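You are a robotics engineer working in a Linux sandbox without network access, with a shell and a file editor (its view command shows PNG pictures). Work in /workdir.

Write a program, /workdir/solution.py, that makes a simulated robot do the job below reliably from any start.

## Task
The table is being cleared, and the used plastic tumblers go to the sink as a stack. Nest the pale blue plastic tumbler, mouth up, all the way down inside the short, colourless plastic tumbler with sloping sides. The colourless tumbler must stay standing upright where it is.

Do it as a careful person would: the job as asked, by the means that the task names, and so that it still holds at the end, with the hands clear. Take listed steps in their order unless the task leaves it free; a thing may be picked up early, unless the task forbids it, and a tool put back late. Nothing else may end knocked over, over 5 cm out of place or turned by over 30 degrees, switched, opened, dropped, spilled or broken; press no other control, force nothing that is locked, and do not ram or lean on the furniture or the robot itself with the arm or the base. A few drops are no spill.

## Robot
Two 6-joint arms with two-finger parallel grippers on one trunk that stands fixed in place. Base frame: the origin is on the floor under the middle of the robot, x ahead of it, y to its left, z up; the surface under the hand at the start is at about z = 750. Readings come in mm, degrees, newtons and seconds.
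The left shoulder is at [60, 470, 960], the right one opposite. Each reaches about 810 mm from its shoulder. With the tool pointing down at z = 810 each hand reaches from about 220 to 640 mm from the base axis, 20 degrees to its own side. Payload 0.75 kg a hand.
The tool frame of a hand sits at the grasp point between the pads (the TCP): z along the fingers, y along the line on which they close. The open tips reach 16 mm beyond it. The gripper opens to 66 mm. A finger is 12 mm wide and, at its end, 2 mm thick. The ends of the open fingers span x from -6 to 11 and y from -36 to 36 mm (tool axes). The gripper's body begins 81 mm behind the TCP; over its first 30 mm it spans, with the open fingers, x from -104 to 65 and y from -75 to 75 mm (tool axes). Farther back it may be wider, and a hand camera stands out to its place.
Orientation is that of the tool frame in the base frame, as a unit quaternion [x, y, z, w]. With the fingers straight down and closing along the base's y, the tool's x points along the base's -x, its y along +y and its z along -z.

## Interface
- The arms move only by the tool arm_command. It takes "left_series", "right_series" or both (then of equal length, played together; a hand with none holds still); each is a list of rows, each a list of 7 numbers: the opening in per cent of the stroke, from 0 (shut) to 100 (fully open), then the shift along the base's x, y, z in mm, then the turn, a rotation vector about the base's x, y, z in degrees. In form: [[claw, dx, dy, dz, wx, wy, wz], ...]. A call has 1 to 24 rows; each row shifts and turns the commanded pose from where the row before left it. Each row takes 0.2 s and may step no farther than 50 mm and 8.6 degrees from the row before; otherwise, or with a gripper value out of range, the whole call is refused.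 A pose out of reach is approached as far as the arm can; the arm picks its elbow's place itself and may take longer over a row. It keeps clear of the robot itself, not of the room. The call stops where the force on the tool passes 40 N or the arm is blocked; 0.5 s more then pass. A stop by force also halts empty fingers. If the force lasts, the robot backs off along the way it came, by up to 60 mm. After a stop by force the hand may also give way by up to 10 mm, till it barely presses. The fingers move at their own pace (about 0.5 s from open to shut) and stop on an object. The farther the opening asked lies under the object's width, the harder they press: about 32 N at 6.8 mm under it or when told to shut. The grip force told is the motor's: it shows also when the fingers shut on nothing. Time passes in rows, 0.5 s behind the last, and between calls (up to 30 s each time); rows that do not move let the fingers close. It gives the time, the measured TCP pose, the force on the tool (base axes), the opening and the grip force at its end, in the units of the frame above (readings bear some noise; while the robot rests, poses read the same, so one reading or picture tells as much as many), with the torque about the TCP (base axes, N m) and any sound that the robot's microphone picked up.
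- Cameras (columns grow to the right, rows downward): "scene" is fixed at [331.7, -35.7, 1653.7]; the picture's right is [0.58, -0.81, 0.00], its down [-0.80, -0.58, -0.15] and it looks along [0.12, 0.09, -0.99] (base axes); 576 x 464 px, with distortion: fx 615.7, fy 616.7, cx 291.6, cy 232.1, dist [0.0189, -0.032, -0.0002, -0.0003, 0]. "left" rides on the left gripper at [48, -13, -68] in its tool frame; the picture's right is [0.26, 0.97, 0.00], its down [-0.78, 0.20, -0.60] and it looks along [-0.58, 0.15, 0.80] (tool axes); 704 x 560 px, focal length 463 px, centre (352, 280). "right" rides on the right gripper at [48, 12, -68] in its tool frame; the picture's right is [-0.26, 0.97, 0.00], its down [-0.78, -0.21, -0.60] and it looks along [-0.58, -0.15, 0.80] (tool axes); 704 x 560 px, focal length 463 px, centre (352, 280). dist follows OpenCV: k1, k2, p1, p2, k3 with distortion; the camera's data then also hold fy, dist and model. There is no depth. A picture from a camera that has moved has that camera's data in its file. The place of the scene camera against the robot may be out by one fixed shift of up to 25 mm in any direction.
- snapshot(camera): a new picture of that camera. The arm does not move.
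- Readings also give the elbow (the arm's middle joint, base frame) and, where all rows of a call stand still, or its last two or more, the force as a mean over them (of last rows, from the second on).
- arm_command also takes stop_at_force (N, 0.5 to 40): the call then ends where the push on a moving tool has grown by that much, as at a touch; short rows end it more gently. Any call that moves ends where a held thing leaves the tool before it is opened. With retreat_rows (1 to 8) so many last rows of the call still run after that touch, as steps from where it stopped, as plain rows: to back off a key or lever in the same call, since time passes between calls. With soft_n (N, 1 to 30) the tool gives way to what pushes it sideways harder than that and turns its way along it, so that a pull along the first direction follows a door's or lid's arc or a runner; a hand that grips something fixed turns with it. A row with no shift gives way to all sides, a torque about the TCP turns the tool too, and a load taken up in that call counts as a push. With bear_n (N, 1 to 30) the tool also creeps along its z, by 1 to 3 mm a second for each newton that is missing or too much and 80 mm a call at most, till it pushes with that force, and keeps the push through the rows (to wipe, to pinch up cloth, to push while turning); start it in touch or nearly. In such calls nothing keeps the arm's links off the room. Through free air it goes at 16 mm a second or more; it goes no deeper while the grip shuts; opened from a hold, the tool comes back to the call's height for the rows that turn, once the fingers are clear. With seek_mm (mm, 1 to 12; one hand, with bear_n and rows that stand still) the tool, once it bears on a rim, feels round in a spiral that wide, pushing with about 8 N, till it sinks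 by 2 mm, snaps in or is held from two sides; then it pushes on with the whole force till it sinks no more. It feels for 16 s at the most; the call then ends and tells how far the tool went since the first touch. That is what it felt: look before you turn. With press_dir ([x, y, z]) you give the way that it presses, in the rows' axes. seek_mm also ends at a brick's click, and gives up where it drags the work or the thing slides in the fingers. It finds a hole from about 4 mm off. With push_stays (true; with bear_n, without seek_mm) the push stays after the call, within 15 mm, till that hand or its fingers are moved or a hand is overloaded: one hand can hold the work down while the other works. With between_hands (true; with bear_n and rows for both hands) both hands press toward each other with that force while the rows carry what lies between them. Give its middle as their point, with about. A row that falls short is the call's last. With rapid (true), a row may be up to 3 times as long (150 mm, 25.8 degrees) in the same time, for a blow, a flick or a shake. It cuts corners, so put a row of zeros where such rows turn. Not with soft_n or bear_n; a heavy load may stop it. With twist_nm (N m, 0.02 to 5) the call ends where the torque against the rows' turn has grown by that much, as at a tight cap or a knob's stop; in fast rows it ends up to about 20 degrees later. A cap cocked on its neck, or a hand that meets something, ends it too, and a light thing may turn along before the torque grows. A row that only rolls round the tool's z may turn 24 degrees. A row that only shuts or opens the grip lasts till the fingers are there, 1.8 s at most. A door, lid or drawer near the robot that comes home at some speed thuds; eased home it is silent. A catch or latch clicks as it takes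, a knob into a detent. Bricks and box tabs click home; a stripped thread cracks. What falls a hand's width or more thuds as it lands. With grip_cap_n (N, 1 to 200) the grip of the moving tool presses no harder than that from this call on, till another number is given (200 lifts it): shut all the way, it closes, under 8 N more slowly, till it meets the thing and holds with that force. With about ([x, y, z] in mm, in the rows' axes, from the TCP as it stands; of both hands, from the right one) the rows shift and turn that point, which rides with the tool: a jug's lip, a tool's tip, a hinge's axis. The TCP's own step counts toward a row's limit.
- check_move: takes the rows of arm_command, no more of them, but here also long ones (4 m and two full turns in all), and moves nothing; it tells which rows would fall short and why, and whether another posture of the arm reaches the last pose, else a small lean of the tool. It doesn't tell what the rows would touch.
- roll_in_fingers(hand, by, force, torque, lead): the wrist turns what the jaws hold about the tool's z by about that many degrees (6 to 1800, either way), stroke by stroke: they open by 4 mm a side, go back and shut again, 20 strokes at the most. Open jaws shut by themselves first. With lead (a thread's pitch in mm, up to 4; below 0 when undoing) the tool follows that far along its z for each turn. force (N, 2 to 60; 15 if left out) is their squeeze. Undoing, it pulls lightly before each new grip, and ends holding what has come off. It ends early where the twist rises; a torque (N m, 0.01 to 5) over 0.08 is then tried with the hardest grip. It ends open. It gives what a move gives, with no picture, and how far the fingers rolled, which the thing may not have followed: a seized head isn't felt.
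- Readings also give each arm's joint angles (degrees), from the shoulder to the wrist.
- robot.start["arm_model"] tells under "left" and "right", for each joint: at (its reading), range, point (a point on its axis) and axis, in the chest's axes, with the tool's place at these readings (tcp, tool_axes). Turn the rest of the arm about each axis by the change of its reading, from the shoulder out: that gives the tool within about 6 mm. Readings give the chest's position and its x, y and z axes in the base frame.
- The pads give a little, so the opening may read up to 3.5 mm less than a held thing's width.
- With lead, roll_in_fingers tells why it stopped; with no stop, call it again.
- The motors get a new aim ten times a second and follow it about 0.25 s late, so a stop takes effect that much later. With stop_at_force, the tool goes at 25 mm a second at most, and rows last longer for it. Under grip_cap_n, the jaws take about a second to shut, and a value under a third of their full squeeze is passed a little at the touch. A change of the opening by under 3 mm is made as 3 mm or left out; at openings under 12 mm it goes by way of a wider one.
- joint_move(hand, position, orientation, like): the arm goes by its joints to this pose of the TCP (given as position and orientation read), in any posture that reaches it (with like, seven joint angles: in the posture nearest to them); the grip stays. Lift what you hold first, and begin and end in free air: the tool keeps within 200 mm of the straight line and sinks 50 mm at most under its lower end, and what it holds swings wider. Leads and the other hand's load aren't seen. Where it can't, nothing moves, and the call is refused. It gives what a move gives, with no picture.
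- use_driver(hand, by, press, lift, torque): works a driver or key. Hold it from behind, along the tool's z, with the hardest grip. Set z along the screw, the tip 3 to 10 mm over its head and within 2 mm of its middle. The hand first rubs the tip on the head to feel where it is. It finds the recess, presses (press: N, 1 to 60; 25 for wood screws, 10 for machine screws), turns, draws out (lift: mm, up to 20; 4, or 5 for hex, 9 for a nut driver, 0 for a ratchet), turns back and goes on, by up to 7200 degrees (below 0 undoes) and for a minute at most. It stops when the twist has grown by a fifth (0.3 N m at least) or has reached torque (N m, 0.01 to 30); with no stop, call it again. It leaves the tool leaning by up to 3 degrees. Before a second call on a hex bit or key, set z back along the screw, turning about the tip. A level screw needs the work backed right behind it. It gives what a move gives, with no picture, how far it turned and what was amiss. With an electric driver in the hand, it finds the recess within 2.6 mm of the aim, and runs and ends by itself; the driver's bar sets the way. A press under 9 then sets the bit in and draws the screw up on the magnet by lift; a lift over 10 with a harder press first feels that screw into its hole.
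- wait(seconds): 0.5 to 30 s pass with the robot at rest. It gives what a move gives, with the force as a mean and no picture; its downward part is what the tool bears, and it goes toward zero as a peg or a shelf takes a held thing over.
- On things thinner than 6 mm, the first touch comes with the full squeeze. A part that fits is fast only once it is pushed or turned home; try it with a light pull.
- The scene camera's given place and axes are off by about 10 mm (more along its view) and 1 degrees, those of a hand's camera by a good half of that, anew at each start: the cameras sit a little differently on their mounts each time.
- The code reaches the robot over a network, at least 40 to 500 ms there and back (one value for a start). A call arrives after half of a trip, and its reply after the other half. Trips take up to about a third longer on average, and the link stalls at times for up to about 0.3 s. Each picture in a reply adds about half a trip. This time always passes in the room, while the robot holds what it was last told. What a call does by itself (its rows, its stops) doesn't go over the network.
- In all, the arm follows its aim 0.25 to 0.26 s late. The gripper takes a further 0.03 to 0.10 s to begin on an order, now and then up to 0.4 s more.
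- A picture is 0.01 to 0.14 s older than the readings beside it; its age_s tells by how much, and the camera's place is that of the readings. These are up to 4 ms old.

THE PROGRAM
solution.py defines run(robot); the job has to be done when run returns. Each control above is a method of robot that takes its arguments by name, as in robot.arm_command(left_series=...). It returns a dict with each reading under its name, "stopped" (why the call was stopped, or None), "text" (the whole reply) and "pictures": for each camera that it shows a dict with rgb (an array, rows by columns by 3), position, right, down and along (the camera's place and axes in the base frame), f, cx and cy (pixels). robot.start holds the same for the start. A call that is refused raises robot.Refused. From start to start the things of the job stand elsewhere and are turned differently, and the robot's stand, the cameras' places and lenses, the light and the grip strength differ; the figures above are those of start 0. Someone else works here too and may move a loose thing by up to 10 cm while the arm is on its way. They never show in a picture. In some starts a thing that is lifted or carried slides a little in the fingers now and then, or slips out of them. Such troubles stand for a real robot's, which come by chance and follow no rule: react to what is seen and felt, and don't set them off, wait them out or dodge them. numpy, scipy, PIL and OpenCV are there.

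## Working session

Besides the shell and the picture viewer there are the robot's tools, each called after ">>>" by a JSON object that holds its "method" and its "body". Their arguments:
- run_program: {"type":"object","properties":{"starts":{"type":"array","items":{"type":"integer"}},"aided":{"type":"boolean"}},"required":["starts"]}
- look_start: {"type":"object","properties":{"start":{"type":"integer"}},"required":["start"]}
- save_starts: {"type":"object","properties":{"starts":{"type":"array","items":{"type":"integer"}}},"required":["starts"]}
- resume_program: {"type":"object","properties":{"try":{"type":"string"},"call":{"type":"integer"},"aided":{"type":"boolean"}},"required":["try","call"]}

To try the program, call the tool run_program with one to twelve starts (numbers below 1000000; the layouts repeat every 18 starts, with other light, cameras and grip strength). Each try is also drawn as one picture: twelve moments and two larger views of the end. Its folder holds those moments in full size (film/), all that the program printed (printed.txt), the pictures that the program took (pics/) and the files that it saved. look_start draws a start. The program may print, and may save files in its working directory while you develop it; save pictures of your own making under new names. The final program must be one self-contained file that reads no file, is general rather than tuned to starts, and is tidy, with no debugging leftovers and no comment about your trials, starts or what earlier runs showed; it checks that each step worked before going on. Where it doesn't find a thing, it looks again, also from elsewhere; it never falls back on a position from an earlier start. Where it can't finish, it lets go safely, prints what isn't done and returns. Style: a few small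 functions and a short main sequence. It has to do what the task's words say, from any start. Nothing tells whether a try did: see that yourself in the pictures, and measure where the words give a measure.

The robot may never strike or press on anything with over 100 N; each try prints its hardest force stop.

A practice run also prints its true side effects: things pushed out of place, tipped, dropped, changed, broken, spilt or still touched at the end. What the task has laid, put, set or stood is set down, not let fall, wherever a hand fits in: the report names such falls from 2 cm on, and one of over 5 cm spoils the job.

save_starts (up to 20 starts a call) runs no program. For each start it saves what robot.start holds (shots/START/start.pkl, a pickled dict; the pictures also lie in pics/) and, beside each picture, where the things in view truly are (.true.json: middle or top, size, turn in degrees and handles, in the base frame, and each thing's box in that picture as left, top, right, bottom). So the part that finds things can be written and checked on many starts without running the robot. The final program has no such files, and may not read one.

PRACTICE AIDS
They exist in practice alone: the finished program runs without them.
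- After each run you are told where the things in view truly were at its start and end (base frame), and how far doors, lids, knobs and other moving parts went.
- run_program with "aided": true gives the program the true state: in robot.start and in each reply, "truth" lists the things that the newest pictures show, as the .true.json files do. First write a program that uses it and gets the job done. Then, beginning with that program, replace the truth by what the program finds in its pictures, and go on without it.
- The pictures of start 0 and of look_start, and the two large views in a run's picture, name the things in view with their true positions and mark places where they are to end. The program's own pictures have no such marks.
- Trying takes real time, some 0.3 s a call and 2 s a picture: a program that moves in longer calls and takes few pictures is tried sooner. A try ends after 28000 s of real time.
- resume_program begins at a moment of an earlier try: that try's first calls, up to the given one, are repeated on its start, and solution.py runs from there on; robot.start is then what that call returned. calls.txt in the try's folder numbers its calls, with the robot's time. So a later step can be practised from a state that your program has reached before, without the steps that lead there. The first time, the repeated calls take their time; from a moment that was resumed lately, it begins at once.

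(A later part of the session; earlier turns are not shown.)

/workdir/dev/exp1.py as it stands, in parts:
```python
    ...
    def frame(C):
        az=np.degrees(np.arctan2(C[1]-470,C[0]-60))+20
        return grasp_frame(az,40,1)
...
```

```bash
cd /workdir; ls runs/002_start1 runs/002_start1/*/; head -c 6000 runs/002_start1/printed.txt
```

```text
runs/002_start1:
calls.txt
film
film.png
log.pkl
pics
printed.txt
solution.py

runs/002_start1/film/:
00_0s.png
01_6s.png
02_12s.png
03_12s.png
04_17s.png
05_17s.png
06_23s.png
07_26s.png
08_32s.png
09_32s.png
10_36s.png
11_36s.png

runs/002_start1/pics/:
000_left.json
000_left.png
000_right.json
000_right.png
000_scene.json
000_scene.png
004_left.json
004_left.png
011_left.json
011_left.png
015_left.json
015_left.png
019_left.json
019_left.png
020_scene.json
020_scene.png
022_left.json
022_left.png
024_left.json
024_left.png
028_left.json
028_left.png
030_left.json
030_left.png
031_right.json
031_right.png
032_scene.json
032_scene.png
034_left.json
034_left.png
035_right.json
035_right.png
037_left.json
037_left.png
038_right.json
038_right.png
040_left.json
040_left.png
041_right.json
041_right.png
044_left.json
044_left.png
045_right.json
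045_right.png
048_left.json
048_left.png
049_right.json
049_right.png
050_scene.json
050_scene.png
<class 'list'>
[50.1  6.8  0.  80.1 -0.  93.7 50.1] [50.1, 6.8, 0.0, 80.0, 0.0, 93.8, 50.0]
[ 61.1  23.4   0.   51.2   0.  106.1  61. ] [61.1, 23.4, 0.0, 51.1, 0.0, 106.2, 61.0]
ik [ 39.4  -0.3   0.  114.   12.7  54.6 -61.5]
   err [ -1.5  -0.  -12. ] [-1.5  1.4  0.2] None
obs t 2.4 right [ 325.4 -204.8  936.1] F [11.6 10.3  0.2] open 66.0 0.1 q [ 39.7   1.5   0.  113.9  12.2  54.9 -61.1] None []
clock: 2.4
left_position: [311.7, 169.5, 1067.8]
left_orientation: [0.0, 1.0, 0.004, -0.003]
left_force: [-3.3, 3.2, -3.8]
left_ft_torque: [-0.21, -0.12, -0.03]
left_opening: 66.0
left_finger_force: 0.0
left_joint angles: [50.1, 6.8, 0.0, 80.0, 0.0, 93.9, 50.0]
left_elbow: [121.0, 397.2, 1251.2]
right_position: [325.4, -204.8, 936.1]
right_orientation: [0.729, -0.673, -0.075, -0.1]
right_force: [11.6, 10.3, 0.2]
right_ft_torque: [-0.29, 0.21, 0.06]
right_opening: 66.0
right_finger_force: 0.1
right_joint angles: [39.7, 1.5, 0.0, 113.9, 12.2, 54.9, -61.1]
right_elbow: [111.8, -427.1, 1258.3]
chest position: [0.0, 0.1, 960.0]
chest axes: [[1.0, 0.0, 0.0], [0.0, 1.0, 0.0], [0.0, 0.0, 1.0]]
ik [  41.8    0.9    0.   110.   -16.    30.4 -147.2]
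   err [ -0.9  -1.6 -17.4] [1.2 2.  0.3] None
above t 5.8 left [428.8 175.4 982.6] F [ 11.4 -10.5   0.3] open 66.0 0.0 q [  42.     2.9    0.   110.   -16.1   30.7 -146.6] None []
zero t 7.3 left [429.3 176.6 982.9] F [ 10.1 -10.9  -0.7] open 66.0 0.1 q [  41.9    2.8    0.   110.   -16.1   30.7 -146.9] None []
clock: 7.3
left_position: [429.3, 176.6, 982.9]
left_orientation: [0.931, -0.163, 0.309, 0.105]
left_force: [10.1, -10.9, -0.7]
left_mean force: [10.04, -10.94, -0.3]
left_ft_torque: [0.31, 0.18, 0.12]
left_opening: 66.0
left_finger_force: 0.1
left_joint angles: [41.9, 2.8, 0.0, 110.0, -16.1, 30.7, -146.9]
left_elbow: [115.0, 419.9, 1257.1]
right_position: [324.9, -205.4, 935.9]
right_orientation: [0.729, -0.673, -0.075, -0.1]
right_force: [8.5, 8.9, -1.6]
right_mean force: [8.96, 8.38, -1.05]
right_ft_torque: [-0.22, 0.19, 0.07]
right_opening: 66.0
right_finger_force: 0.0
right_joint angles: [39.7, 1.3, 0.0, 114.2, 12.2, 54.7, -61.1]
right_elbow: [111.1, -428.0, 1259.1]
left joints allow a turn about the tool's z of: [30.0, -320.0]
chest position: [0.0, 0.1, 960.0]
chest axes: [[1.0, 0.0, 0.0], [0.0, 1.0, 0.0], [0.0, 0.0, 1.0]]
zero t 8.6 left [429.3 176.8 982.9] F [  8.7 -10.3  -0.8] open 66.0 0.1 q [  41.9    2.8    0.   110.1  -16.1   30.6 -146.9] None []
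   err [-1.   1.5 17.2] [-0.9 -1.5  0. ] None
   err [-1.6  0.9 -3.5] [ 0.2  0.1 -0. ] None
   err [-1.  -0.1 -2.4] [ 0.2  0.2 -0. ] None
   err [ 1.7 -0.6  2.8] [-0.7 -0.4  0.4] None
   err [-0.5 -0.7  0.3] [ 0.2 -0.1 -1. ] None
   err [ 0.3  0.8 -0.1] [-0.   0.1  0.1] None
   err [1.7 0.6 0.8] [-0.5  0.   1.1] None
   err [-1.3  0.2 -2.5] [ 0.5  0.  -0.7] None
closed t 19.2 left [427.5 176.8 847.1] F [ 0.3 -2.4  2.6] open 7.8 33.0 q [ 41.8  17.7   0.  121.6 -80.7   7.8 -81.3] None []
{'name': 'blue plastic tumbler', 'centre': [419.0, 150.0, 804.0], 'size': [70.0, 70.0, 105.0], 'yaw': -169.0, 'tilt': 4, 'foot_top_z': [748.0, 860.0]}
   err [ -0.4   0.6 -15.4] [ 1.6  1.4 -0. ] None
lift t 20.9 left [429.3 177.6 939.6] F [ 0.4 -0.5 -8.7] open 5.4 33.1 q [  41.9    6.5    0.   114.7  -22.    22.8 -141. ] None []
{'name': 'blue plastic tumbler', 'centre': [423.0, 149.0, 894.0], 'size': [70.0, 70.0, 105.0], 'yaw': -162.0, 'tilt': 3, 'foot_top_z': [838.0, 949.0]}
   err [ 1.8  2.3 10.6] [-1.3 -0.8  0.3] None
   err [ 2.1 -1.   0.7] [-0.4 -0.2 -0. ] None
over t 24.2 left [378.8 -25.5 957.7] F [-7.1 14.3 -2.4] open 5.1 32.5 q [  59.9   24.3    0.    85.1  -15.4   31.3 -148. ] None []
{'name': 'blue plastic tumbler', 'centre': [365.0, -52.0, 912.0], 'size': [70.0, 70.0, 105.0], 'yaw': 180.0, 'tilt': 6, 'foot_top_z': [855.0, 970.0]}
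over t 25.4 left [370.5 -25.5 950.3] F [ 5.8 -9.5  2. ] open 5.1 32.8 q [  60.8   24.4    0.    86.2  -16.5   31.3 -146.4] None []
{'name': 'blue plastic tumbler', 'centre': [356.0, -51.0, 904.0], 'size': [70.0, 70.0, 105.0], 'yaw': -180.0, 'tilt': 6, 'foot_top_z': [847.0, 961.0]}
down t 27.2 left [366.7 -25.5 932. ] F [ 0.3 -1.7  5.1] open 5.1 33.3 q [  61.2   25.1    0.    89.4  -19.9   26.7 -142.3] None []
{'name': 'blue plastic tumbler', 'centre': [353.0, -52.0, 885.0], 'size': [70.0, 70.0, 105.0], 'yaw': -180.0, 'tilt': 7, 'foot_top_z': [828.0, 943.0]} {'name': 'short plastic tumbler', 'centre': [355.0, -50.0, 793.0], 'size': [70.0, 70.0, 85.0], 'yaw': -179.0, 'tilt': 0, 'foot_top_z': [750.0, 835.0]}
down t 28.9 left [366.9 -23.8 902. ] F [ 0.  -1.2  6.1] open 5.1 33.3 q [  61.    27.4    0.    91.8  -22.9   22.2 -139.3] None []
{'name': 'blue plastic tumbler', 'centre': [354.0, -51.0, 856.0], 'size': [70.0, 70.0, 105.0], 'yaw': -180.0, 'tilt': 7, 'foot_top_z': [798.0, 914.0]} {'name': 'short plastic tumbler', 'centre': [355.0, -52.0, 794.0], 'size': [70.0, 70.0, 85.0], 'yaw': -179.0, 'tilt': 2, 'foot_top_z': [749.0, 838.0]}
down t 30.5 left [369.4 -25.8 881. ] F [-0.3 -0.5 10.9] open 5.1 33.1 q [  60.9   29.7    0.    92.8  -27.8   18.2 -134.1] None []
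{'name': 'blue plastic tumbler', 'centre': [357.0, -54.0, 836.0], 'size': [70.0, 70.0, 105.0], 'yaw': -180.0, 'tilt': 8, 'foot_top_z': [778.0, 895.0]} {'name': 'short plastic tumbler', 'centre': [360.0, -59.0, 795.0], 'size': [70.0, 70.0, 85.0], 'yaw': -180.0, 'tilt': 6, 'foot_top_z': [747.0, 842.0]}
down t 32.1 left [371.6 -26.3 879.5] F [-1.2 -1.8 22.5] open 5.1 32.6 q [  60.7   29.8    0.    94.3  -34.1   14.7 -127.3] None []
{'name': 'blue plastic tumbler', 'centre': [360.0, -57.0, 836.0], 'size': [70.0, 70.0, 105.0], 'yaw': -179.0, 'tilt': 11, 'foot_top_z': [776.0, 897.0]} {'name': 'short plastic tumbler', 'centre': [363.0, -64.0, 795.0], 'size': [70.0, 70.0, 85.0], 'yaw': -179.0, 'tilt': 8, 'foot_top_z': [746.0, 844.0]}
open t 34.3 left [372.  -26.2 879.9] F [ 1.7 -3.5  0.2] open 20.1 0.1 q [  60.6   29.7    0.    94.4  -34.4   14.5 -126.6] None []
{'name': 'blue plastic tumbler', 'centre': [368.0, -69.0, 835.0], 'size'
```

View /workdir/runs/002_start1/film.png

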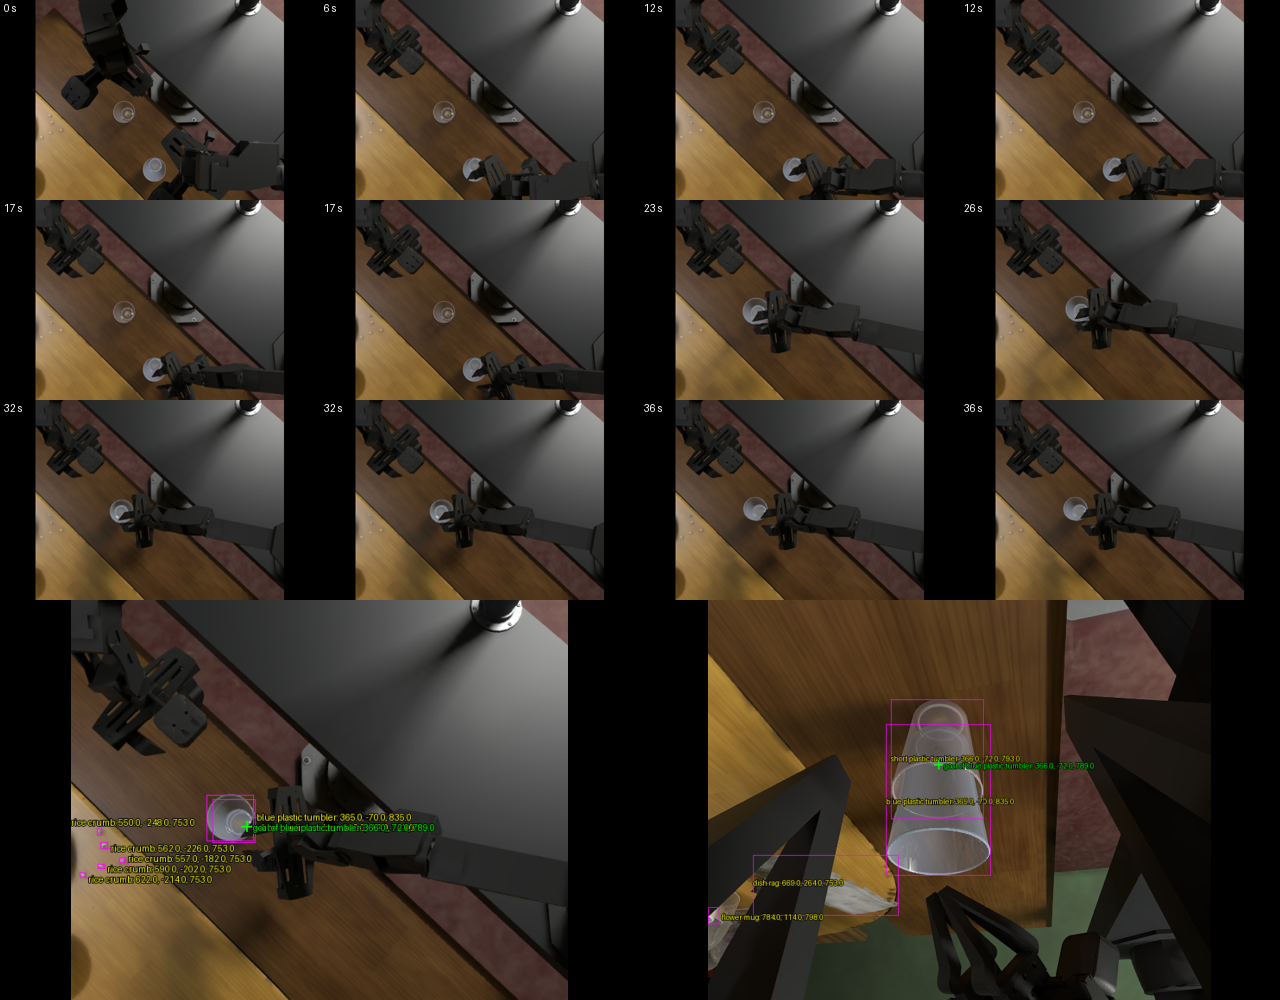

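```bash
cd /workdir; cat > dev/mont.py <<'E'
import sys,cv2,numpy as np,os
out,cols,w=sys.argv[1],int(sys.argv[2]),int(sys.argv[3])
ims=[]
for f in sys.argv[4:]:
    im=cv2.imread(f); im=cv2.resize(im,(w,int(w*560/704)),interpolation=cv2.INTER_AREA)
    im=(255*(im/255.)**0.75).astype(np.uint8)
    cv2.putText(im,os.path.basename(f)[:-4],(5,20),0,0.6,(0,255,0),1); ims.append(im)
while len(ims)%cols: ims.append(ims[0]*0)
cv2.imwrite(out,np.vstack([np.hstack(ims[i:i+cols]) for i in range(0,len(ims),cols)]),[1,90])
E
cd runs/002_start1/pics; python3 /workdir/dev/mont.py /workdir/v/a.jpg 3 600 004_left.png 015_left.png 019_left.png 024_left.png 030_left.png 034_left.png 048_left.png 031_right.png 049_right.png
```

```text
(no output)
```

View /workdir/v/a.jpg

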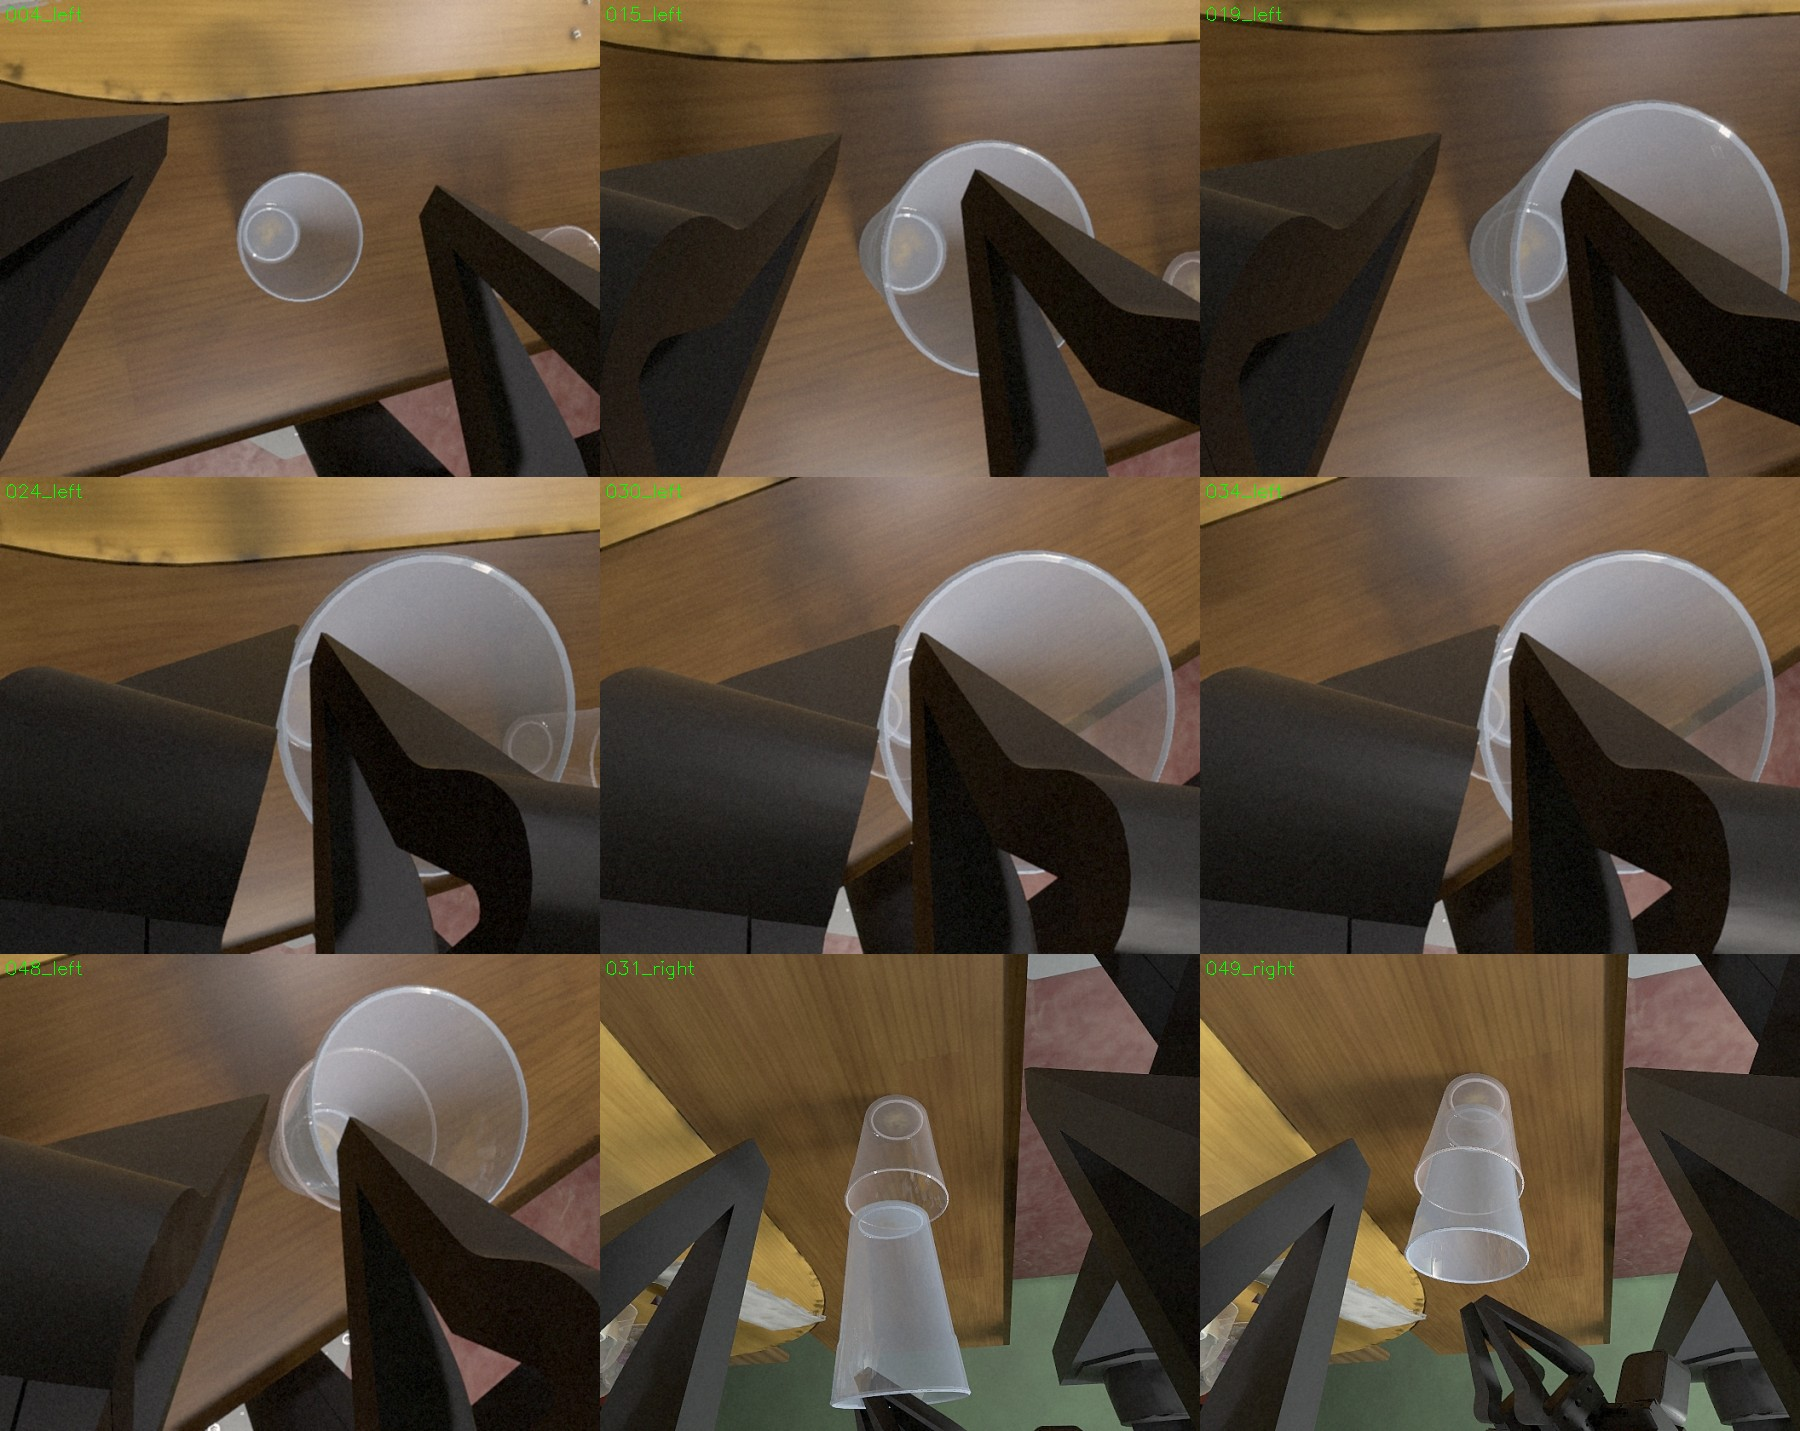

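```bash
cd /workdir; python3 - <<'E'
import cv2,numpy as np
d='runs/002_start1/pics/'
a=cv2.imread(d+'031_right.png')[150:550,250:460]; b=cv2.imread(d+'049_right.png')[120:520,220:430]; c=cv2.imread(d+'045_right.png')[120:520,220:430]
im=np.hstack([a,c,b]); im=(255*(im/255.)**0.75).astype(np.uint8)
cv2.imwrite('v/a.jpg',cv2.resize(im,None,fx=2.6,fy=2.6,interpolation=cv2.INTER_CUBIC),[1,92])
E
```

```text
(no output)
```

View /workdir/v/a.jpg

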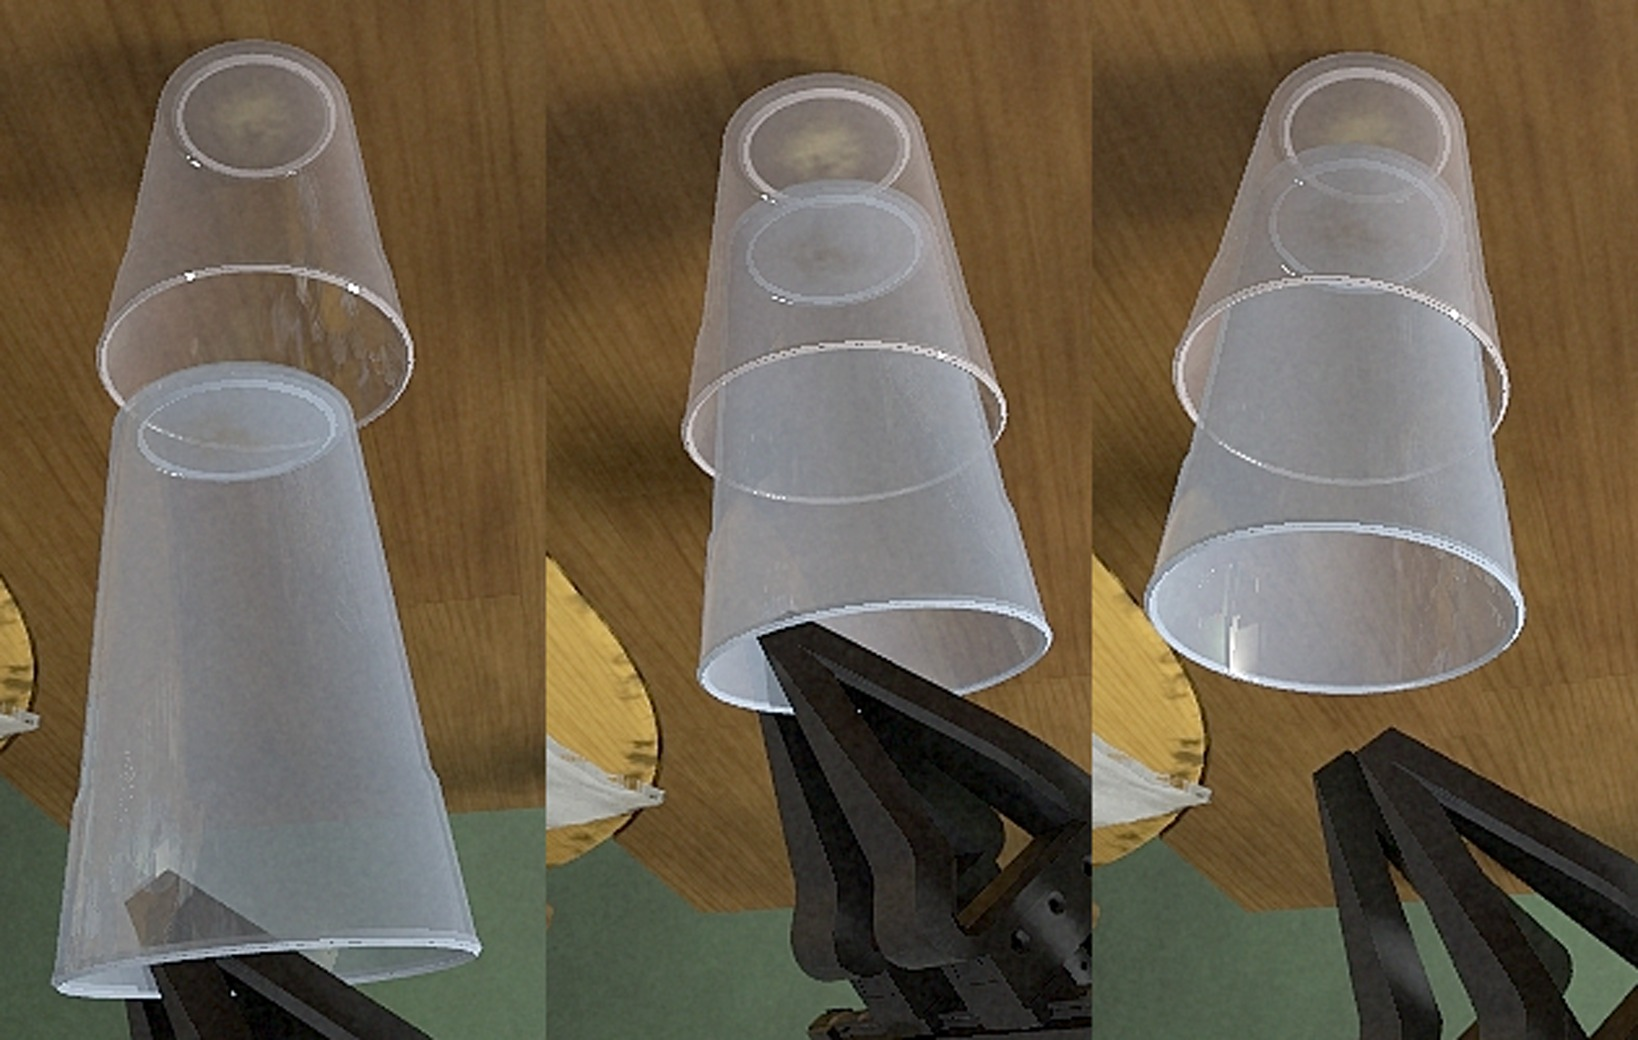

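>>> {"method": "save_starts", "body": {"starts": [18,19,20,21,22,23,24,25,26,27,28,29,30,31,32,33,34,35,36,37]}}

```text
shots/18: start.pkl, pics/000_scene.true.json, pics/000_right.true.json, pics/000_left.true.json
shots/19: start.pkl, pics/000_scene.true.json, pics/000_right.true.json, pics/000_left.true.json
shots/20: start.pkl, pics/000_scene.true.json, pics/000_right.true.json, pics/000_left.true.json
shots/21: start.pkl, pics/000_scene.true.json, pics/000_right.true.json, pics/000_left.true.json
shots/22: start.pkl, pics/000_scene.true.json, pics/000_right.true.json, pics/000_left.true.json
shots/23: start.pkl, pics/000_scene.true.json, pics/000_right.true.json, pics/000_left.true.json
shots/24: start.pkl, pics/000_scene.true.json, pics/000_right.true.json, pics/000_left.true.json
shots/25: start.pkl, pics/000_scene.true.json, pics/000_right.true.json, pics/000_left.true.json
shots/26: start.pkl, pics/000_scene.true.json, pics/000_right.true.json, pics/000_left.true.json
shots/27: start.pkl, pics/000_scene.true.json, pics/000_right.true.json, pics/000_left.true.json
shots/28: start.pkl, pics/000_scene.true.json, pics/000_right.true.json, pics/000_left.true.json
shots/29: start.pkl, pics/000_scene.true.json, pics/000_right.true.json, pics/000_left.true.json
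shots/30: start.pkl, pics/000_scene.true.json, pics/000_right.true.json, pics/000_left.true.json
shots/31: start.pkl, pics/000_scene.true.json, pics/000_right.true.json, pics/000_left.true.json
shots/32: start.pkl, pics/000_scene.true.json, pics/000_right.true.json, pics/000_left.true.json
shots/33: start.pkl, pics/000_scene.true.json, pics/000_right.true.json, pics/000_left.true.json
shots/34: start.pkl, pics/000_scene.true.json, pics/000_right.true.json, pics/000_left.true.json
shots/35: start.pkl, pics/000_scene.true.json, pics/000_right.true.json, pics/000_left.true.json
shots/36: start.pkl, pics/000_scene.true.json, pics/000_right.true.json, pics/000_left.true.json
shots/37: start.pkl, pics/000_scene.true.json, pics/000_right.true.json, pics/000_left.true.json
```

>>> {"method": "save_starts", "body": {"starts": [38,39,40,41,42,43,44,45,46,47,48,49,50,51,52,53,54,55,56,57]}}

```text
shots/38: start.pkl, pics/000_scene.true.json, pics/000_right.true.json, pics/000_left.true.json
shots/39: start.pkl, pics/000_scene.true.json, pics/000_right.true.json, pics/000_left.true.json
shots/40: start.pkl, pics/000_scene.true.json, pics/000_right.true.json, pics/000_left.true.json
shots/41: start.pkl, pics/000_scene.true.json, pics/000_right.true.json, pics/000_left.true.json
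shots/42: start.pkl, pics/000_scene.true.json, pics/000_right.true.json, pics/000_left.true.json
shots/43: start.pkl, pics/000_scene.true.json, pics/000_right.true.json, pics/000_left.true.json
shots/44: start.pkl, pics/000_scene.true.json, pics/000_right.true.json, pics/000_left.true.json
shots/45: start.pkl, pics/000_scene.true.json, pics/000_right.true.json, pics/000_left.true.json
shots/46: start.pkl, pics/000_scene.true.json, pics/000_right.true.json, pics/000_left.true.json
shots/47: start.pkl, pics/000_scene.true.json, pics/000_right.true.json, pics/000_left.true.json
shots/48: start.pkl, pics/000_scene.true.json, pics/000_right.true.json, pics/000_left.true.json
shots/49: start.pkl, pics/000_scene.true.json, pics/000_right.true.json, pics/000_left.true.json
shots/50: start.pkl, pics/000_scene.true.json, pics/000_right.true.json, pics/000_left.true.json
shots/51: start.pkl, pics/000_scene.true.json, pics/000_right.true.json, pics/000_left.true.json
shots/52: start.pkl, pics/000_scene.true.json, pics/000_right.true.json, pics/000_left.true.json
shots/53: start.pkl, pics/000_scene.true.json, pics/000_right.true.json, pics/000_left.true.json
shots/54: start.pkl, pics/000_scene.true.json, pics/000_right.true.json, pics/000_left.true.json
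shots/55: start.pkl, pics/000_scene.true.json, pics/000_right.true.json, pics/000_left.true.json
shots/56: start.pkl, pics/000_scene.true.json, pics/000_right.true.json, pics/000_left.true.json
shots/57: start.pkl, pics/000_scene.true.json, pics/000_right.true.json, pics/000_left.true.json
```

```bash
cd /workdir; cat > dev/vision.py <<'E'
"""Nest the pale blue tumbler in the short colourless one.

One hand pinches the blue tumbler's wall and carries it; the camera of the other hand
watches both tumblers and steers it in. Lengths are in mm, in the base frame.
"""
from collections import namedtuple

import cv2
import numpy as np
from scipy.spatial.transform import Rotation

UP = np.array([0.0, 0.0, 1.0])
TABLE = 750.0

# A tumbler's height, its bright rim and floor ring as (radius, height), and its outer wall.
Shape = namedtuple("Shape", "name height rim ring wall")
BLUE = Shape("blue", 105.0, (34.0, 104.0), (20.0, 6.0), ((25.0, 1.0), (31.5, 72.0)))
CLEAR = Shape("colourless", 85.0, (34.0, 84.0), (20.0, 6.0), ((25.0, 1.0), (31.5, 58.0)))
RIM, RING, WALL = 0, 1, 2

# A tumbler as seen: the middle of its foot, its axis, and the share of each outline that showed.
Sight = namedtuple("Sight", "foot axis seen")


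def unit(v):
    return v / np.linalg.norm(v, axis=-1, keepdims=True)


def angle(a, b):
    return np.degrees(np.arccos(np.clip(a @ b, -1, 1)))


def turn_onto(a, b):
    """The shortest rotation that takes direction a to direction b."""
    return Rotation.align_vectors([b], [a])[0].as_matrix()


# ---------------------------------------------------------------- seeing

class View:
    """A picture with its camera. Plastic shows best against wood in the blue channel."""

    def __init__(self, picture):
        self.data = picture
        self.eye = np.array(picture["position"], float)
        self.axes = np.array([picture[k] for k in ("right", "down", "along")], float)
        self.rgb = cv2.GaussianBlur(picture["rgb"].astype(np.float32), (0, 0), 0.7)
        blue = self.rgb[..., 2]
        self.light = np.log(blue + 0.5 * np.median(blue) + 5)

    def project(self, points):
        local = (points - self.eye) @ self.axes.T
        xy = local[..., :2] / np.maximum(local[..., 2:], 1.0)
        k1, k2 = self.data.get("dist", (0, 0))[:2]
        r2 = np.minimum((xy ** 2).sum(-1, keepdims=True), 1.0)
        focal = self.data["f"], self.data.get("fy", self.data["f"])
        return xy * (1 + k1 * r2 + k2 * r2 ** 2) * focal + (self.data["cx"], self.data["cy"]) - 0.5

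    def scale(self, points):
        """Pixels to the mm at these points."""
        return self.data["f"] / np.maximum((points - self.eye) @ self.axes[2], 30.0)

    def shows(self, pixels):
        return ((pixels > 2) & (pixels < np.array(self.light.shape[::-1]) - 3)).all(-1)


def sample(image, pixels):
    return cv2.remap(image, pixels.astype(np.float32), None, cv2.INTER_LINEAR,
                     borderMode=cv2.BORDER_REPLICATE)


def outline(view, shape, feet, axis, count):
    """Points, tangents and kinds along the rim, floor ring and silhouette, for each foot."""
    towards = view.eye - feet
    height = (towards @ axis)[:, None]
    across = towards - height * axis
    distance = np.linalg.norm(across, axis=1, keepdims=True) + 1e-6
    front = (across / distance)[:, None]
    side = np.cross(axis, front)
    (r0, z0), (r1, z1) = shape.wall
    slope = (r1 - r0) / (z1 - z0)
    graze = np.arccos(np.minimum((r0 + slope * (height - z0)) / distance, 1.0))

    def arc(radius, z, turn):
        cos, sin = np.cos(turn)[..., None], np.sin(turn)[..., None]
        return feet[:, None] + z * axis + radius * (cos * front + sin * side), cos * side - sin * front

    def flank(sign):
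        (low, _), (high, _) = arc(r0, z0, sign * graze), arc(r1, z1, sign * graze)
        share = np.linspace(0.1, 0.95, count // 4)[:, None]
        return low + share * (high - low), sign * unit(high - low) * np.ones_like(share)

    parts = [arc(*shape.rim, np.arange(count) * 2 * np.pi / count),
             arc(*shape.ring, np.arange(count // 2) * 4 * np.pi / count),
             arc(r0, z0, graze * np.linspace(-0.8, 0.8, count // 4)), flank(1), flank(-1)]
    kinds = np.repeat([RIM, RING, WALL], [count, count // 2, 3 * (count // 4)])
    points, tangents = (np.concatenate(part, axis=1) for part in zip(*parts))
    return points, tangents, kinds


def in_picture(view, points, tangents):
    """Pixels of outline points, and the outline's normals there, pointing out of the tumbler."""
    pixels = view.project(points)
    along = unit(view.project(points + 0.1 * tangents) - pixels + 1e-9)
    return pixels, along[..., ::-1] * (-1, 1)


def contrast(image, pixels, steps, kinds):
    """How well pixels lie on a bright line (rim, ring) or on the edge of a brighter body."""
    inner, middle, outer = (sample(image, pixels + k * steps) for k in (-1, 0, 1))
    line = middle - (inner + outer) / 2 - 0.3 * np.abs(inner - outer)
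    edge = sample(image, pixels - 0.5 * steps) - sample(image, pixels + 0.5 * steps)
    return np.where(kinds == WALL, edge, line)


def best_feet(view, shape, feet, axis, keep):
    """The few distinct places among feet where the tumbler's outline matches best."""
    feet = feet[view.shows(view.project(feet + shape.height * axis))
                | view.shows(view.project(feet))]
    if not len(feet):
        return []
    image = cv2.GaussianBlur(view.light, (0, 0), max(0.6, np.median(view.scale(feet))))
    scores = []
    for batch in np.array_split(feet, len(feet) // 5000 + 1):
        points, tangents, kinds = outline(view, shape, batch, axis, 24)
        pixels, normals = in_picture(view, points, tangents)
        steps = normals * np.maximum(2.5, 4 * view.scale(points))[..., None]
        match = np.clip(contrast(image, pixels, steps, kinds), -0.03, 0.08) * view.shows(pixels)
        scores.append(match @ np.array([1.0, 0.7, 0.5])[kinds])
    scores, found = np.concatenate(scores), []
    while len(found) < keep and scores.max() > 0:
        found.append(feet[scores.argmax()])
        pixels = view.project(feet + shape.height * axis)
        near = np.linalg.norm(pixels - pixels[scores.argmax()], axis=1) < 8 * view.scale(found[-1])
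        scores[near] = 0
    return found


def nearest_edges(view, points, tangents, kinds, reach):
    """For each outline point: its pixel, its normal, the way to the edge and the edge's strength."""
    pixels, normals = in_picture(view, points, tangents)
    scale = view.scale(points)
    offsets = np.linspace(-1, 1, 41) * np.maximum(reach * scale, 1.5)[:, None]
    probes = pixels[:, None] + offsets[..., None] * normals[:, None]
    steps = (normals * np.maximum(2.0, 1.8 * scale)[:, None])[:, None]
    beside = normals[:, None, ::-1] * (-1, 1)
    match = np.mean([contrast(view.light, probes + k * beside, steps, kinds[:, None])
                     for k in (-1.5, 0, 1.5)], axis=0)
    peak = (match * (1 - 0.3 * np.linspace(-1, 1, 41) ** 2)).argmax(1)
    rows = np.arange(len(points))
    strength = match[rows, peak] * ((peak > 0) & (peak < 40) & view.shows(pixels))
    return pixels, normals, offsets[rows, peak], strength


def fit(view, shape, foot, axis, lean=6.0):
    """Refine a tumbler's place, and its axis by about lean degrees, on the picture's edges."""
    first_axis = axis
    for reach in (6, 5, 4, 3, 2, 2, 1.5, 1.5):
        points, tangents, kinds = outline(view, shape, foot[None], axis, 96)
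        points, tangents = points[0], tangents[0]
        pixels, normals, way, strength = nearest_edges(view, points, tangents, kinds, reach)
        tilts = np.linalg.svd(axis[None])[2][1:]
        middle = foot + shape.height / 2 * axis
        motions = [*np.eye(3), *(np.radians(np.cross(t, points - middle)) for t in tilts)]
        slopes = np.array([((view.project(points + m) - pixels) * normals).sum(1) for m in motions]).T
        slack = np.maximum(0.5, 0.15 * reach * view.scale(points))
        prior = np.array([20, 20, 20, lean, lean]) ** -2.0
        pull = np.r_[0, 0, 0, np.degrees(tilts @ np.cross(axis, first_axis))]
        step = np.zeros(5)
        for _ in range(6):
            miss = (way - slopes @ step) / slack
            weights = np.clip(strength / 0.08, 0, 1) / (1 + miss ** 2) ** 1.5 / slack ** 2
            step = np.linalg.solve((slopes.T * weights) @ slopes + np.diag(prior),
                                   (slopes.T * weights) @ way + prior * pull)
        axis = Rotation.from_rotvec(step[3:] @ tilts, degrees=True).apply(axis)
        foot = middle + step[:3] - shape.height / 2 * axis
    good = (np.abs(miss) < 1.5) & (strength > 0.03)
    return Sight(foot, axis, np.array([good[kinds == k].mean() for k in (RIM, RING, WALL)]))


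def grid(*spans):
    """All combinations of (from, to, step)."""
    ticks = [np.arange(low, high + 1e-6, step) for low, high, step in spans]
    return np.stack(np.meshgrid(*ticks), -1).reshape(-1, len(spans))
E
cat > dev/t1.py <<'E'
import sys; sys.path.insert(0,'/workdir/dev')
from vision import *
import pickle,time
np.set_printoptions(precision=2,suppress=True,linewidth=200)
def tr(st,name):
    for o in st['truth']:
        if o['name'].startswith(name): return o
def draw(im,v,shape,s,col,k=1):
    P,T,K=outline(v,shape,s.foot[None],s.axis,96)
    for p in v.project(P[0]): cv2.circle(im,(int((p[0]+.5)*k),int((p[1]+.5)*k)),1,col,-1)
if __name__=='__main__':
  log=pickle.load(open('/workdir/runs/002_start1/log.pkl','rb')); ims=[]
  for tag,c,st in log:
    if c=='scene': continue
    v=View(st['pictures'][c]); im=cv2.resize(st['pictures'][c]['rgb'][:,:,::-1],None,fx=2,fy=2)
    for shape,n in ((BLUE,'blue'),(CLEAR,'short')):
        o=tr(st,n)
        if o is None or (c=='left' and n=='short'): continue
        f=np.array(o['centre'])-shape.height/2*UP; t=time.time()
        B=np.linalg.svd(unit(f+50*UP-v.eye)[None])[2]
        feet=f+grid((-24,24,12),(-30,30,2),(-30,30,2))@B
        ss=[fit(v,shape,x,UP) for x in best_feet(v,shape,feet,UP,3)]
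        s=max(ss,key=lambda s:s.seen.sum())
        print(tag,c,n,s.foot+shape.height/2*s.axis-o['centre'],s.axis*57.3,o['tilt'],s.seen,round(time.time()-t,2))
        draw(im,v,shape,s,(0,255,0) if n=='blue' else (0,0,255),2)
    if c=='right': ims.append(im[250:1100,480:940])
  cv2.imwrite('/workdir/v/a.jpg',np.hstack(ims[::2]+ims[-1:]),[1,92])
E
python3 dev/t1.py
```

```text
150 left blue [ 4.62 -2.8   3.35] [-0.98 -0.43 57.29] 0 [1.   0.38 0.35] 0.21
70 left blue [ 1.73 -3.93  2.2 ] [-0.55  0.31 57.3 ] 0 [0.89 0.81 0.81] 0.16
30 left blue [ 0.74 -3.74  1.47] [-0.52  0.41 57.3 ] 0 [0.73 0.48 0.92] 0.15
0 left blue [-1.59 -3.6   0.14] [-0.04  0.34 57.3 ] 0 [0.76 0.46 0.99] 0.15
closed left blue [-2.52 -3.32  0.8 ] [ 2.28  3.81 57.13] 4 [0.69 0.21 0.67] 0.16
lift left blue [ 1.03 -3.69  0.74] [-1.87  3.14 57.18] 3 [0.66 0.27 0.17] 0.16
over left blue [-1.62 -8.29 -2.16] [-0.21  3.74 57.18] 6 [0.55 0.27 0.12] 0.16
over2 left blue [ 0.05 -3.32  2.02] [-1.21  2.84 57.22] 6 [0.51 0.21 0.31] 0.15
over2 right blue [  0.02   0.85 -16.55] [-1.48  3.69 57.16] 6 [0.28 0.71 0.36] 0.16
over2 right short [-2.85 -9.76 -6.13] [ 0.1   1.18 57.29] 0 [0.92 0.15 0.99] 0.15
down left blue [-0.78  1.23  5.09] [-1.71  1.2  57.26] 7 [0.54 0.15 0.28] 0.18
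down right blue [ -2.99 -11.64  -5.69] [-2.98  7.85 56.68] 7 [0.56 0.96 0.31] 0.16
down right short [-2.85 -9.73 -6.17] [ 0.1   1.18 57.29] 0 [0.96 0.15 0.99] 0.16
down left blue [-2.67 -6.89 -2.32] [-0.23  3.84 57.17] 7 [0.55 0.27 0.1 ] 0.18
down right blue [ -3.64 -12.08  -5.62] [-2.77  7.93 56.68] 7 [0.64 0.96 0.33] 0.16
down right short [-2.32 -9.46 -6.26] [ 0.71 -0.88 57.29] 2 [0.94 0.15 1.  ] 0.16
down left blue [-4.45 11.18 13.46] [-0.39 -2.8  57.23] 8 [0.47 0.1  0.26] 0.17
down right blue [  0.24   5.33 -28.16] [-2.99  2.47 57.17] 8 [0.2  0.54 0.44] 0.16
down right short [ -2.71 -12.25  -5.21] [-1.02  0.46 57.29] 6 [0.38 0.08 0.74] 0.15
down left blue [-3.39  1.23  3.78] [-0.71  3.73 57.17] 11 [0.46 0.19 0.31] 0.16
down right blue [ -5.92 -34.24   4.13] [-4.54 -1.22 57.11] 11 [0.24 0.33 0.67] 0.15
down right short [ -2.15 -12.62  -4.68] [-1.37  0.94 57.28] 9 [0.36 0.06 0.69] 0.15
end left blue [-0.85  2.84  5.82] [-1.94  2.26 57.22] 3 [0.66 0.1  0.43] 0.16
end right blue [ 1.15 -7.43 -6.66] [ 0.57  2.97 57.22] 3 [0.94 0.17 0.75] 0.16
end right short [ -1.05 -10.11  -5.37] [ 1.94  1.21 57.25] 0 [0.88 0.15 0.97] 0.15
```

View /workdir/v/a.jpg

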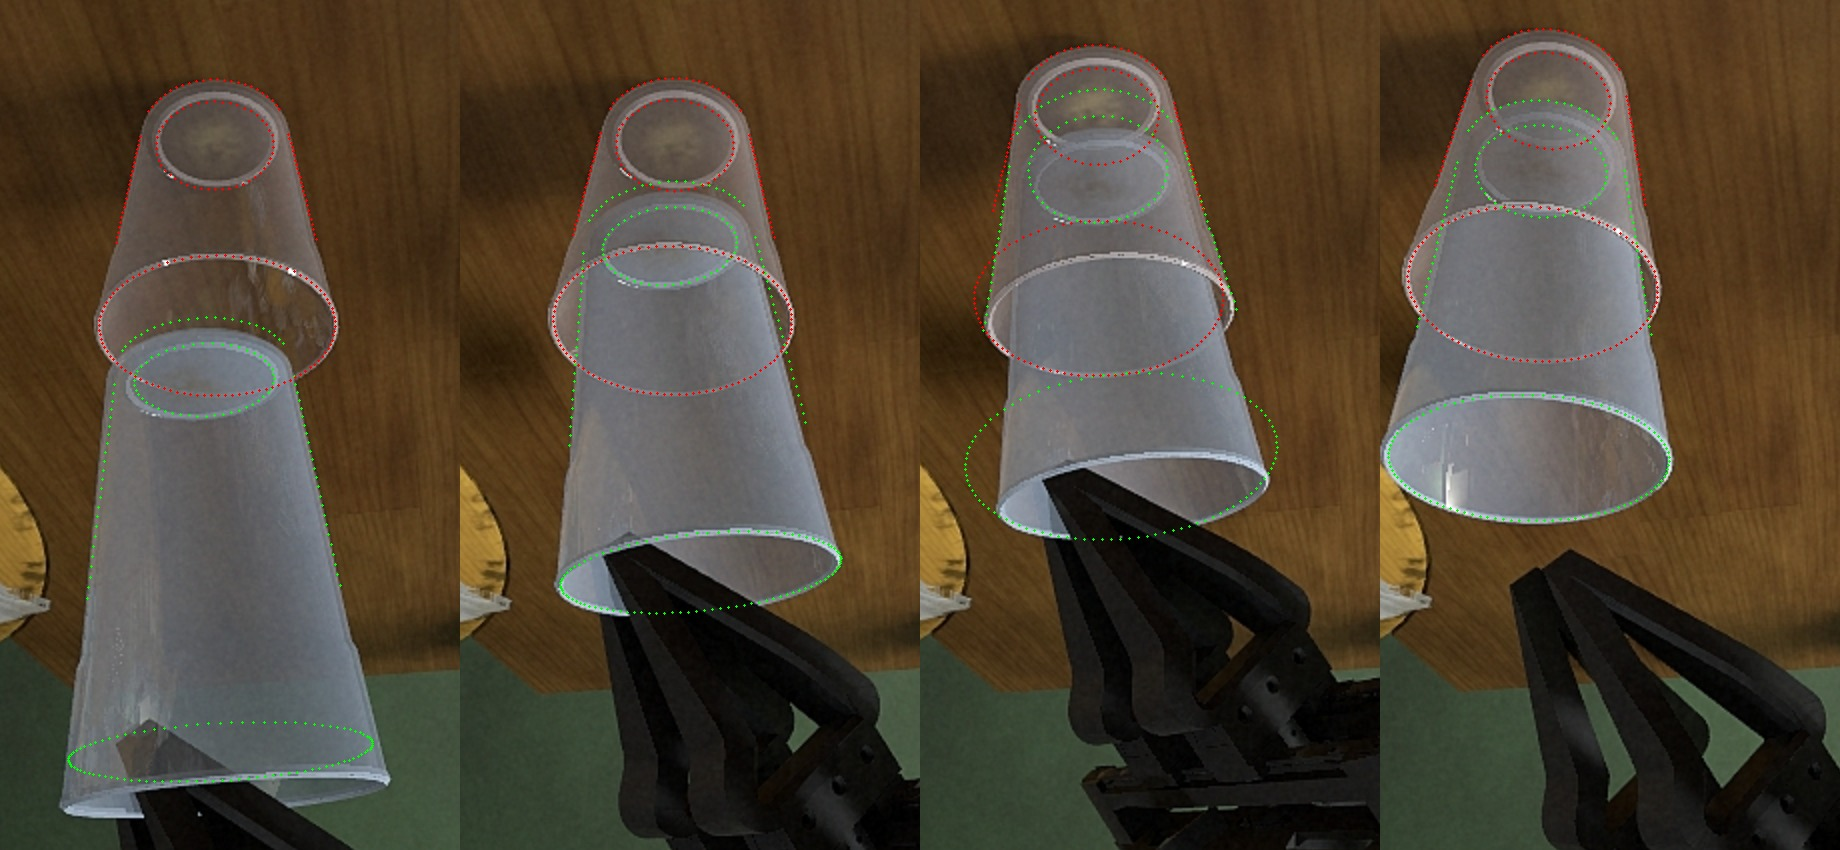

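```bash
cd /workdir; cat > dev/calib.py <<'E'
import sys; sys.path.insert(0,'/workdir/dev')
from vision import *
import pickle,json
np.set_printoptions(precision=2,suppress=True,linewidth=200)
def mk(s,p): return s._replace(rim=(p[5],p[6]),ring=(p[0],p[1]),wall=((p[2],p[4]),(p[3],s.wall[1][1])))
def calibrate(shape,p,items,free,its=6):
    for it in range(its):
        sh=mk(shape,p); A=np.zeros((7,7)); b=np.zeros(7); seen=[]
        for item in items:
            v,foot,axis=item
            s=fit(v,sh,foot,axis); item[1:]=s.foot,s.axis; seen.append(s.seen)
            if s.seen[0]<.6: continue
            P,T,K=outline(v,sh,s.foot[None],s.axis,96); P=P[0];T=T[0]
            px,n,way,stg=nearest_edges(v,P,T,K,3 if it<2 else 1.5)
            tl=np.linalg.svd(s.axis[None])[2][1:]
            M=[*np.eye(3),*(np.radians(np.cross(t,P-s.foot)) for t in tl)]
            for k in range(7): M.append((outline(v,mk(shape,p+.1*np.eye(7)[k]),s.foot[None],s.axis,96)[0][0]-P)*10)
            J=np.array([((v.project(P+m*.1)-px)*n).sum(1)*10 for m in M]).T
            w=np.clip(stg/.08,0,1)/(1+(way/(2 if it<2 else .7))**2)
            H=(J.T*w)@J; g=(J.T*w)@way; X=np.linalg.solve(H[:5,:5],H[:5,5:])
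            A+=H[5:,5:]-H[5:,:5]@X; b+=g[5:]-X.T@g[:5]
        p[free]+=np.linalg.solve(A[np.ix_(free,free)],b[free]); print(len(items),p,np.median(seen,0))
    return p
if __name__=='__main__':
  for shape,n,p in ((BLUE,'blue',[19.5,4,24,30.5,1,34,104.]),(CLEAR,'short',[20,4,25,31.5,1,34,84.])):
    items=[]; p=np.array(p)
    for i in range(58):
        st=pickle.load(open(f'/workdir/shots/{i}/start.pkl','rb'))
        for c in ('left','right'):
            for o in json.load(open(f'/workdir/shots/{i}/pics/000_{c}.true.json'))['things']:
                if o['name'].startswith(n) and 'box' in o and o['box'][1]>5 and 200<o['box'][0] and o['box'][2]<510:
                    v=View(st['pictures'][c]); f=np.array(o['centre'])-shape.height/2*UP
                    B=np.linalg.svd(unit(f+50*UP-v.eye)[None])[2]; sh=mk(shape,p)
                    ss=[fit(v,sh,x,UP) for x in best_feet(v,sh,f+grid((-24,24,12),(-36,36,2),(-36,36,2))@B,UP,2)]
                    s=max(ss,key=lambda s:s.seen.sum()); items.append([v,s.foot,s.axis])
    p=calibrate(shape,p,items,[0,1,2,3,4])
    p=calibrate(shape,p,items,[0,1,2,3,4,6],4)
E
python3 dev/calib.py
```

```text
26 [ 20.09   2.17  25.28  31.2    1.44  34.   104.  ] [1.   0.42 0.85]
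26 [ 20.14   2.2   25.32  31.27   1.45  34.   104.  ] [1.   0.65 1.  ]
26 [ 20.12   2.1   25.35  31.25   1.54  34.   104.  ] [1.   0.65 1.  ]
26 [ 20.11   2.05  25.37  31.25   1.56  34.   104.  ] [1.   0.65 1.  ]
26 [ 20.11   1.99  25.37  31.25   1.5   34.   104.  ] [1.   0.66 1.  ]
26 [ 20.11   2.04  25.37  31.25   1.56  34.   104.  ] [1.   0.65 1.  ]
26 [ 20.13 152.39  25.28  18.67 151.58  34.   254.02] [1.   0.65 1.  ]Traceback (most recent call last):
  File "/workdir/dev/calib.py", line 37, in <module>
    p=calibrate(shape,p,items,[0,1,2,3,4,6],4)
  File "/workdir/dev/calib.py", line 22, in calibrate
    p[free]+=np.linalg.solve(A[np.ix_(free,free)],b[free]); print(len(items),p,np.median(seen,0))
             ~~~~~~~~~~~~~~~^^^^^^^^^^^^^^^^^^^^^^^^^^^^^^
    r = gufunc(a, b, signature=signature)
    raise LinAlgError("Singular matrix")
numpy.linalg.LinAlgError: Singular matrix
```

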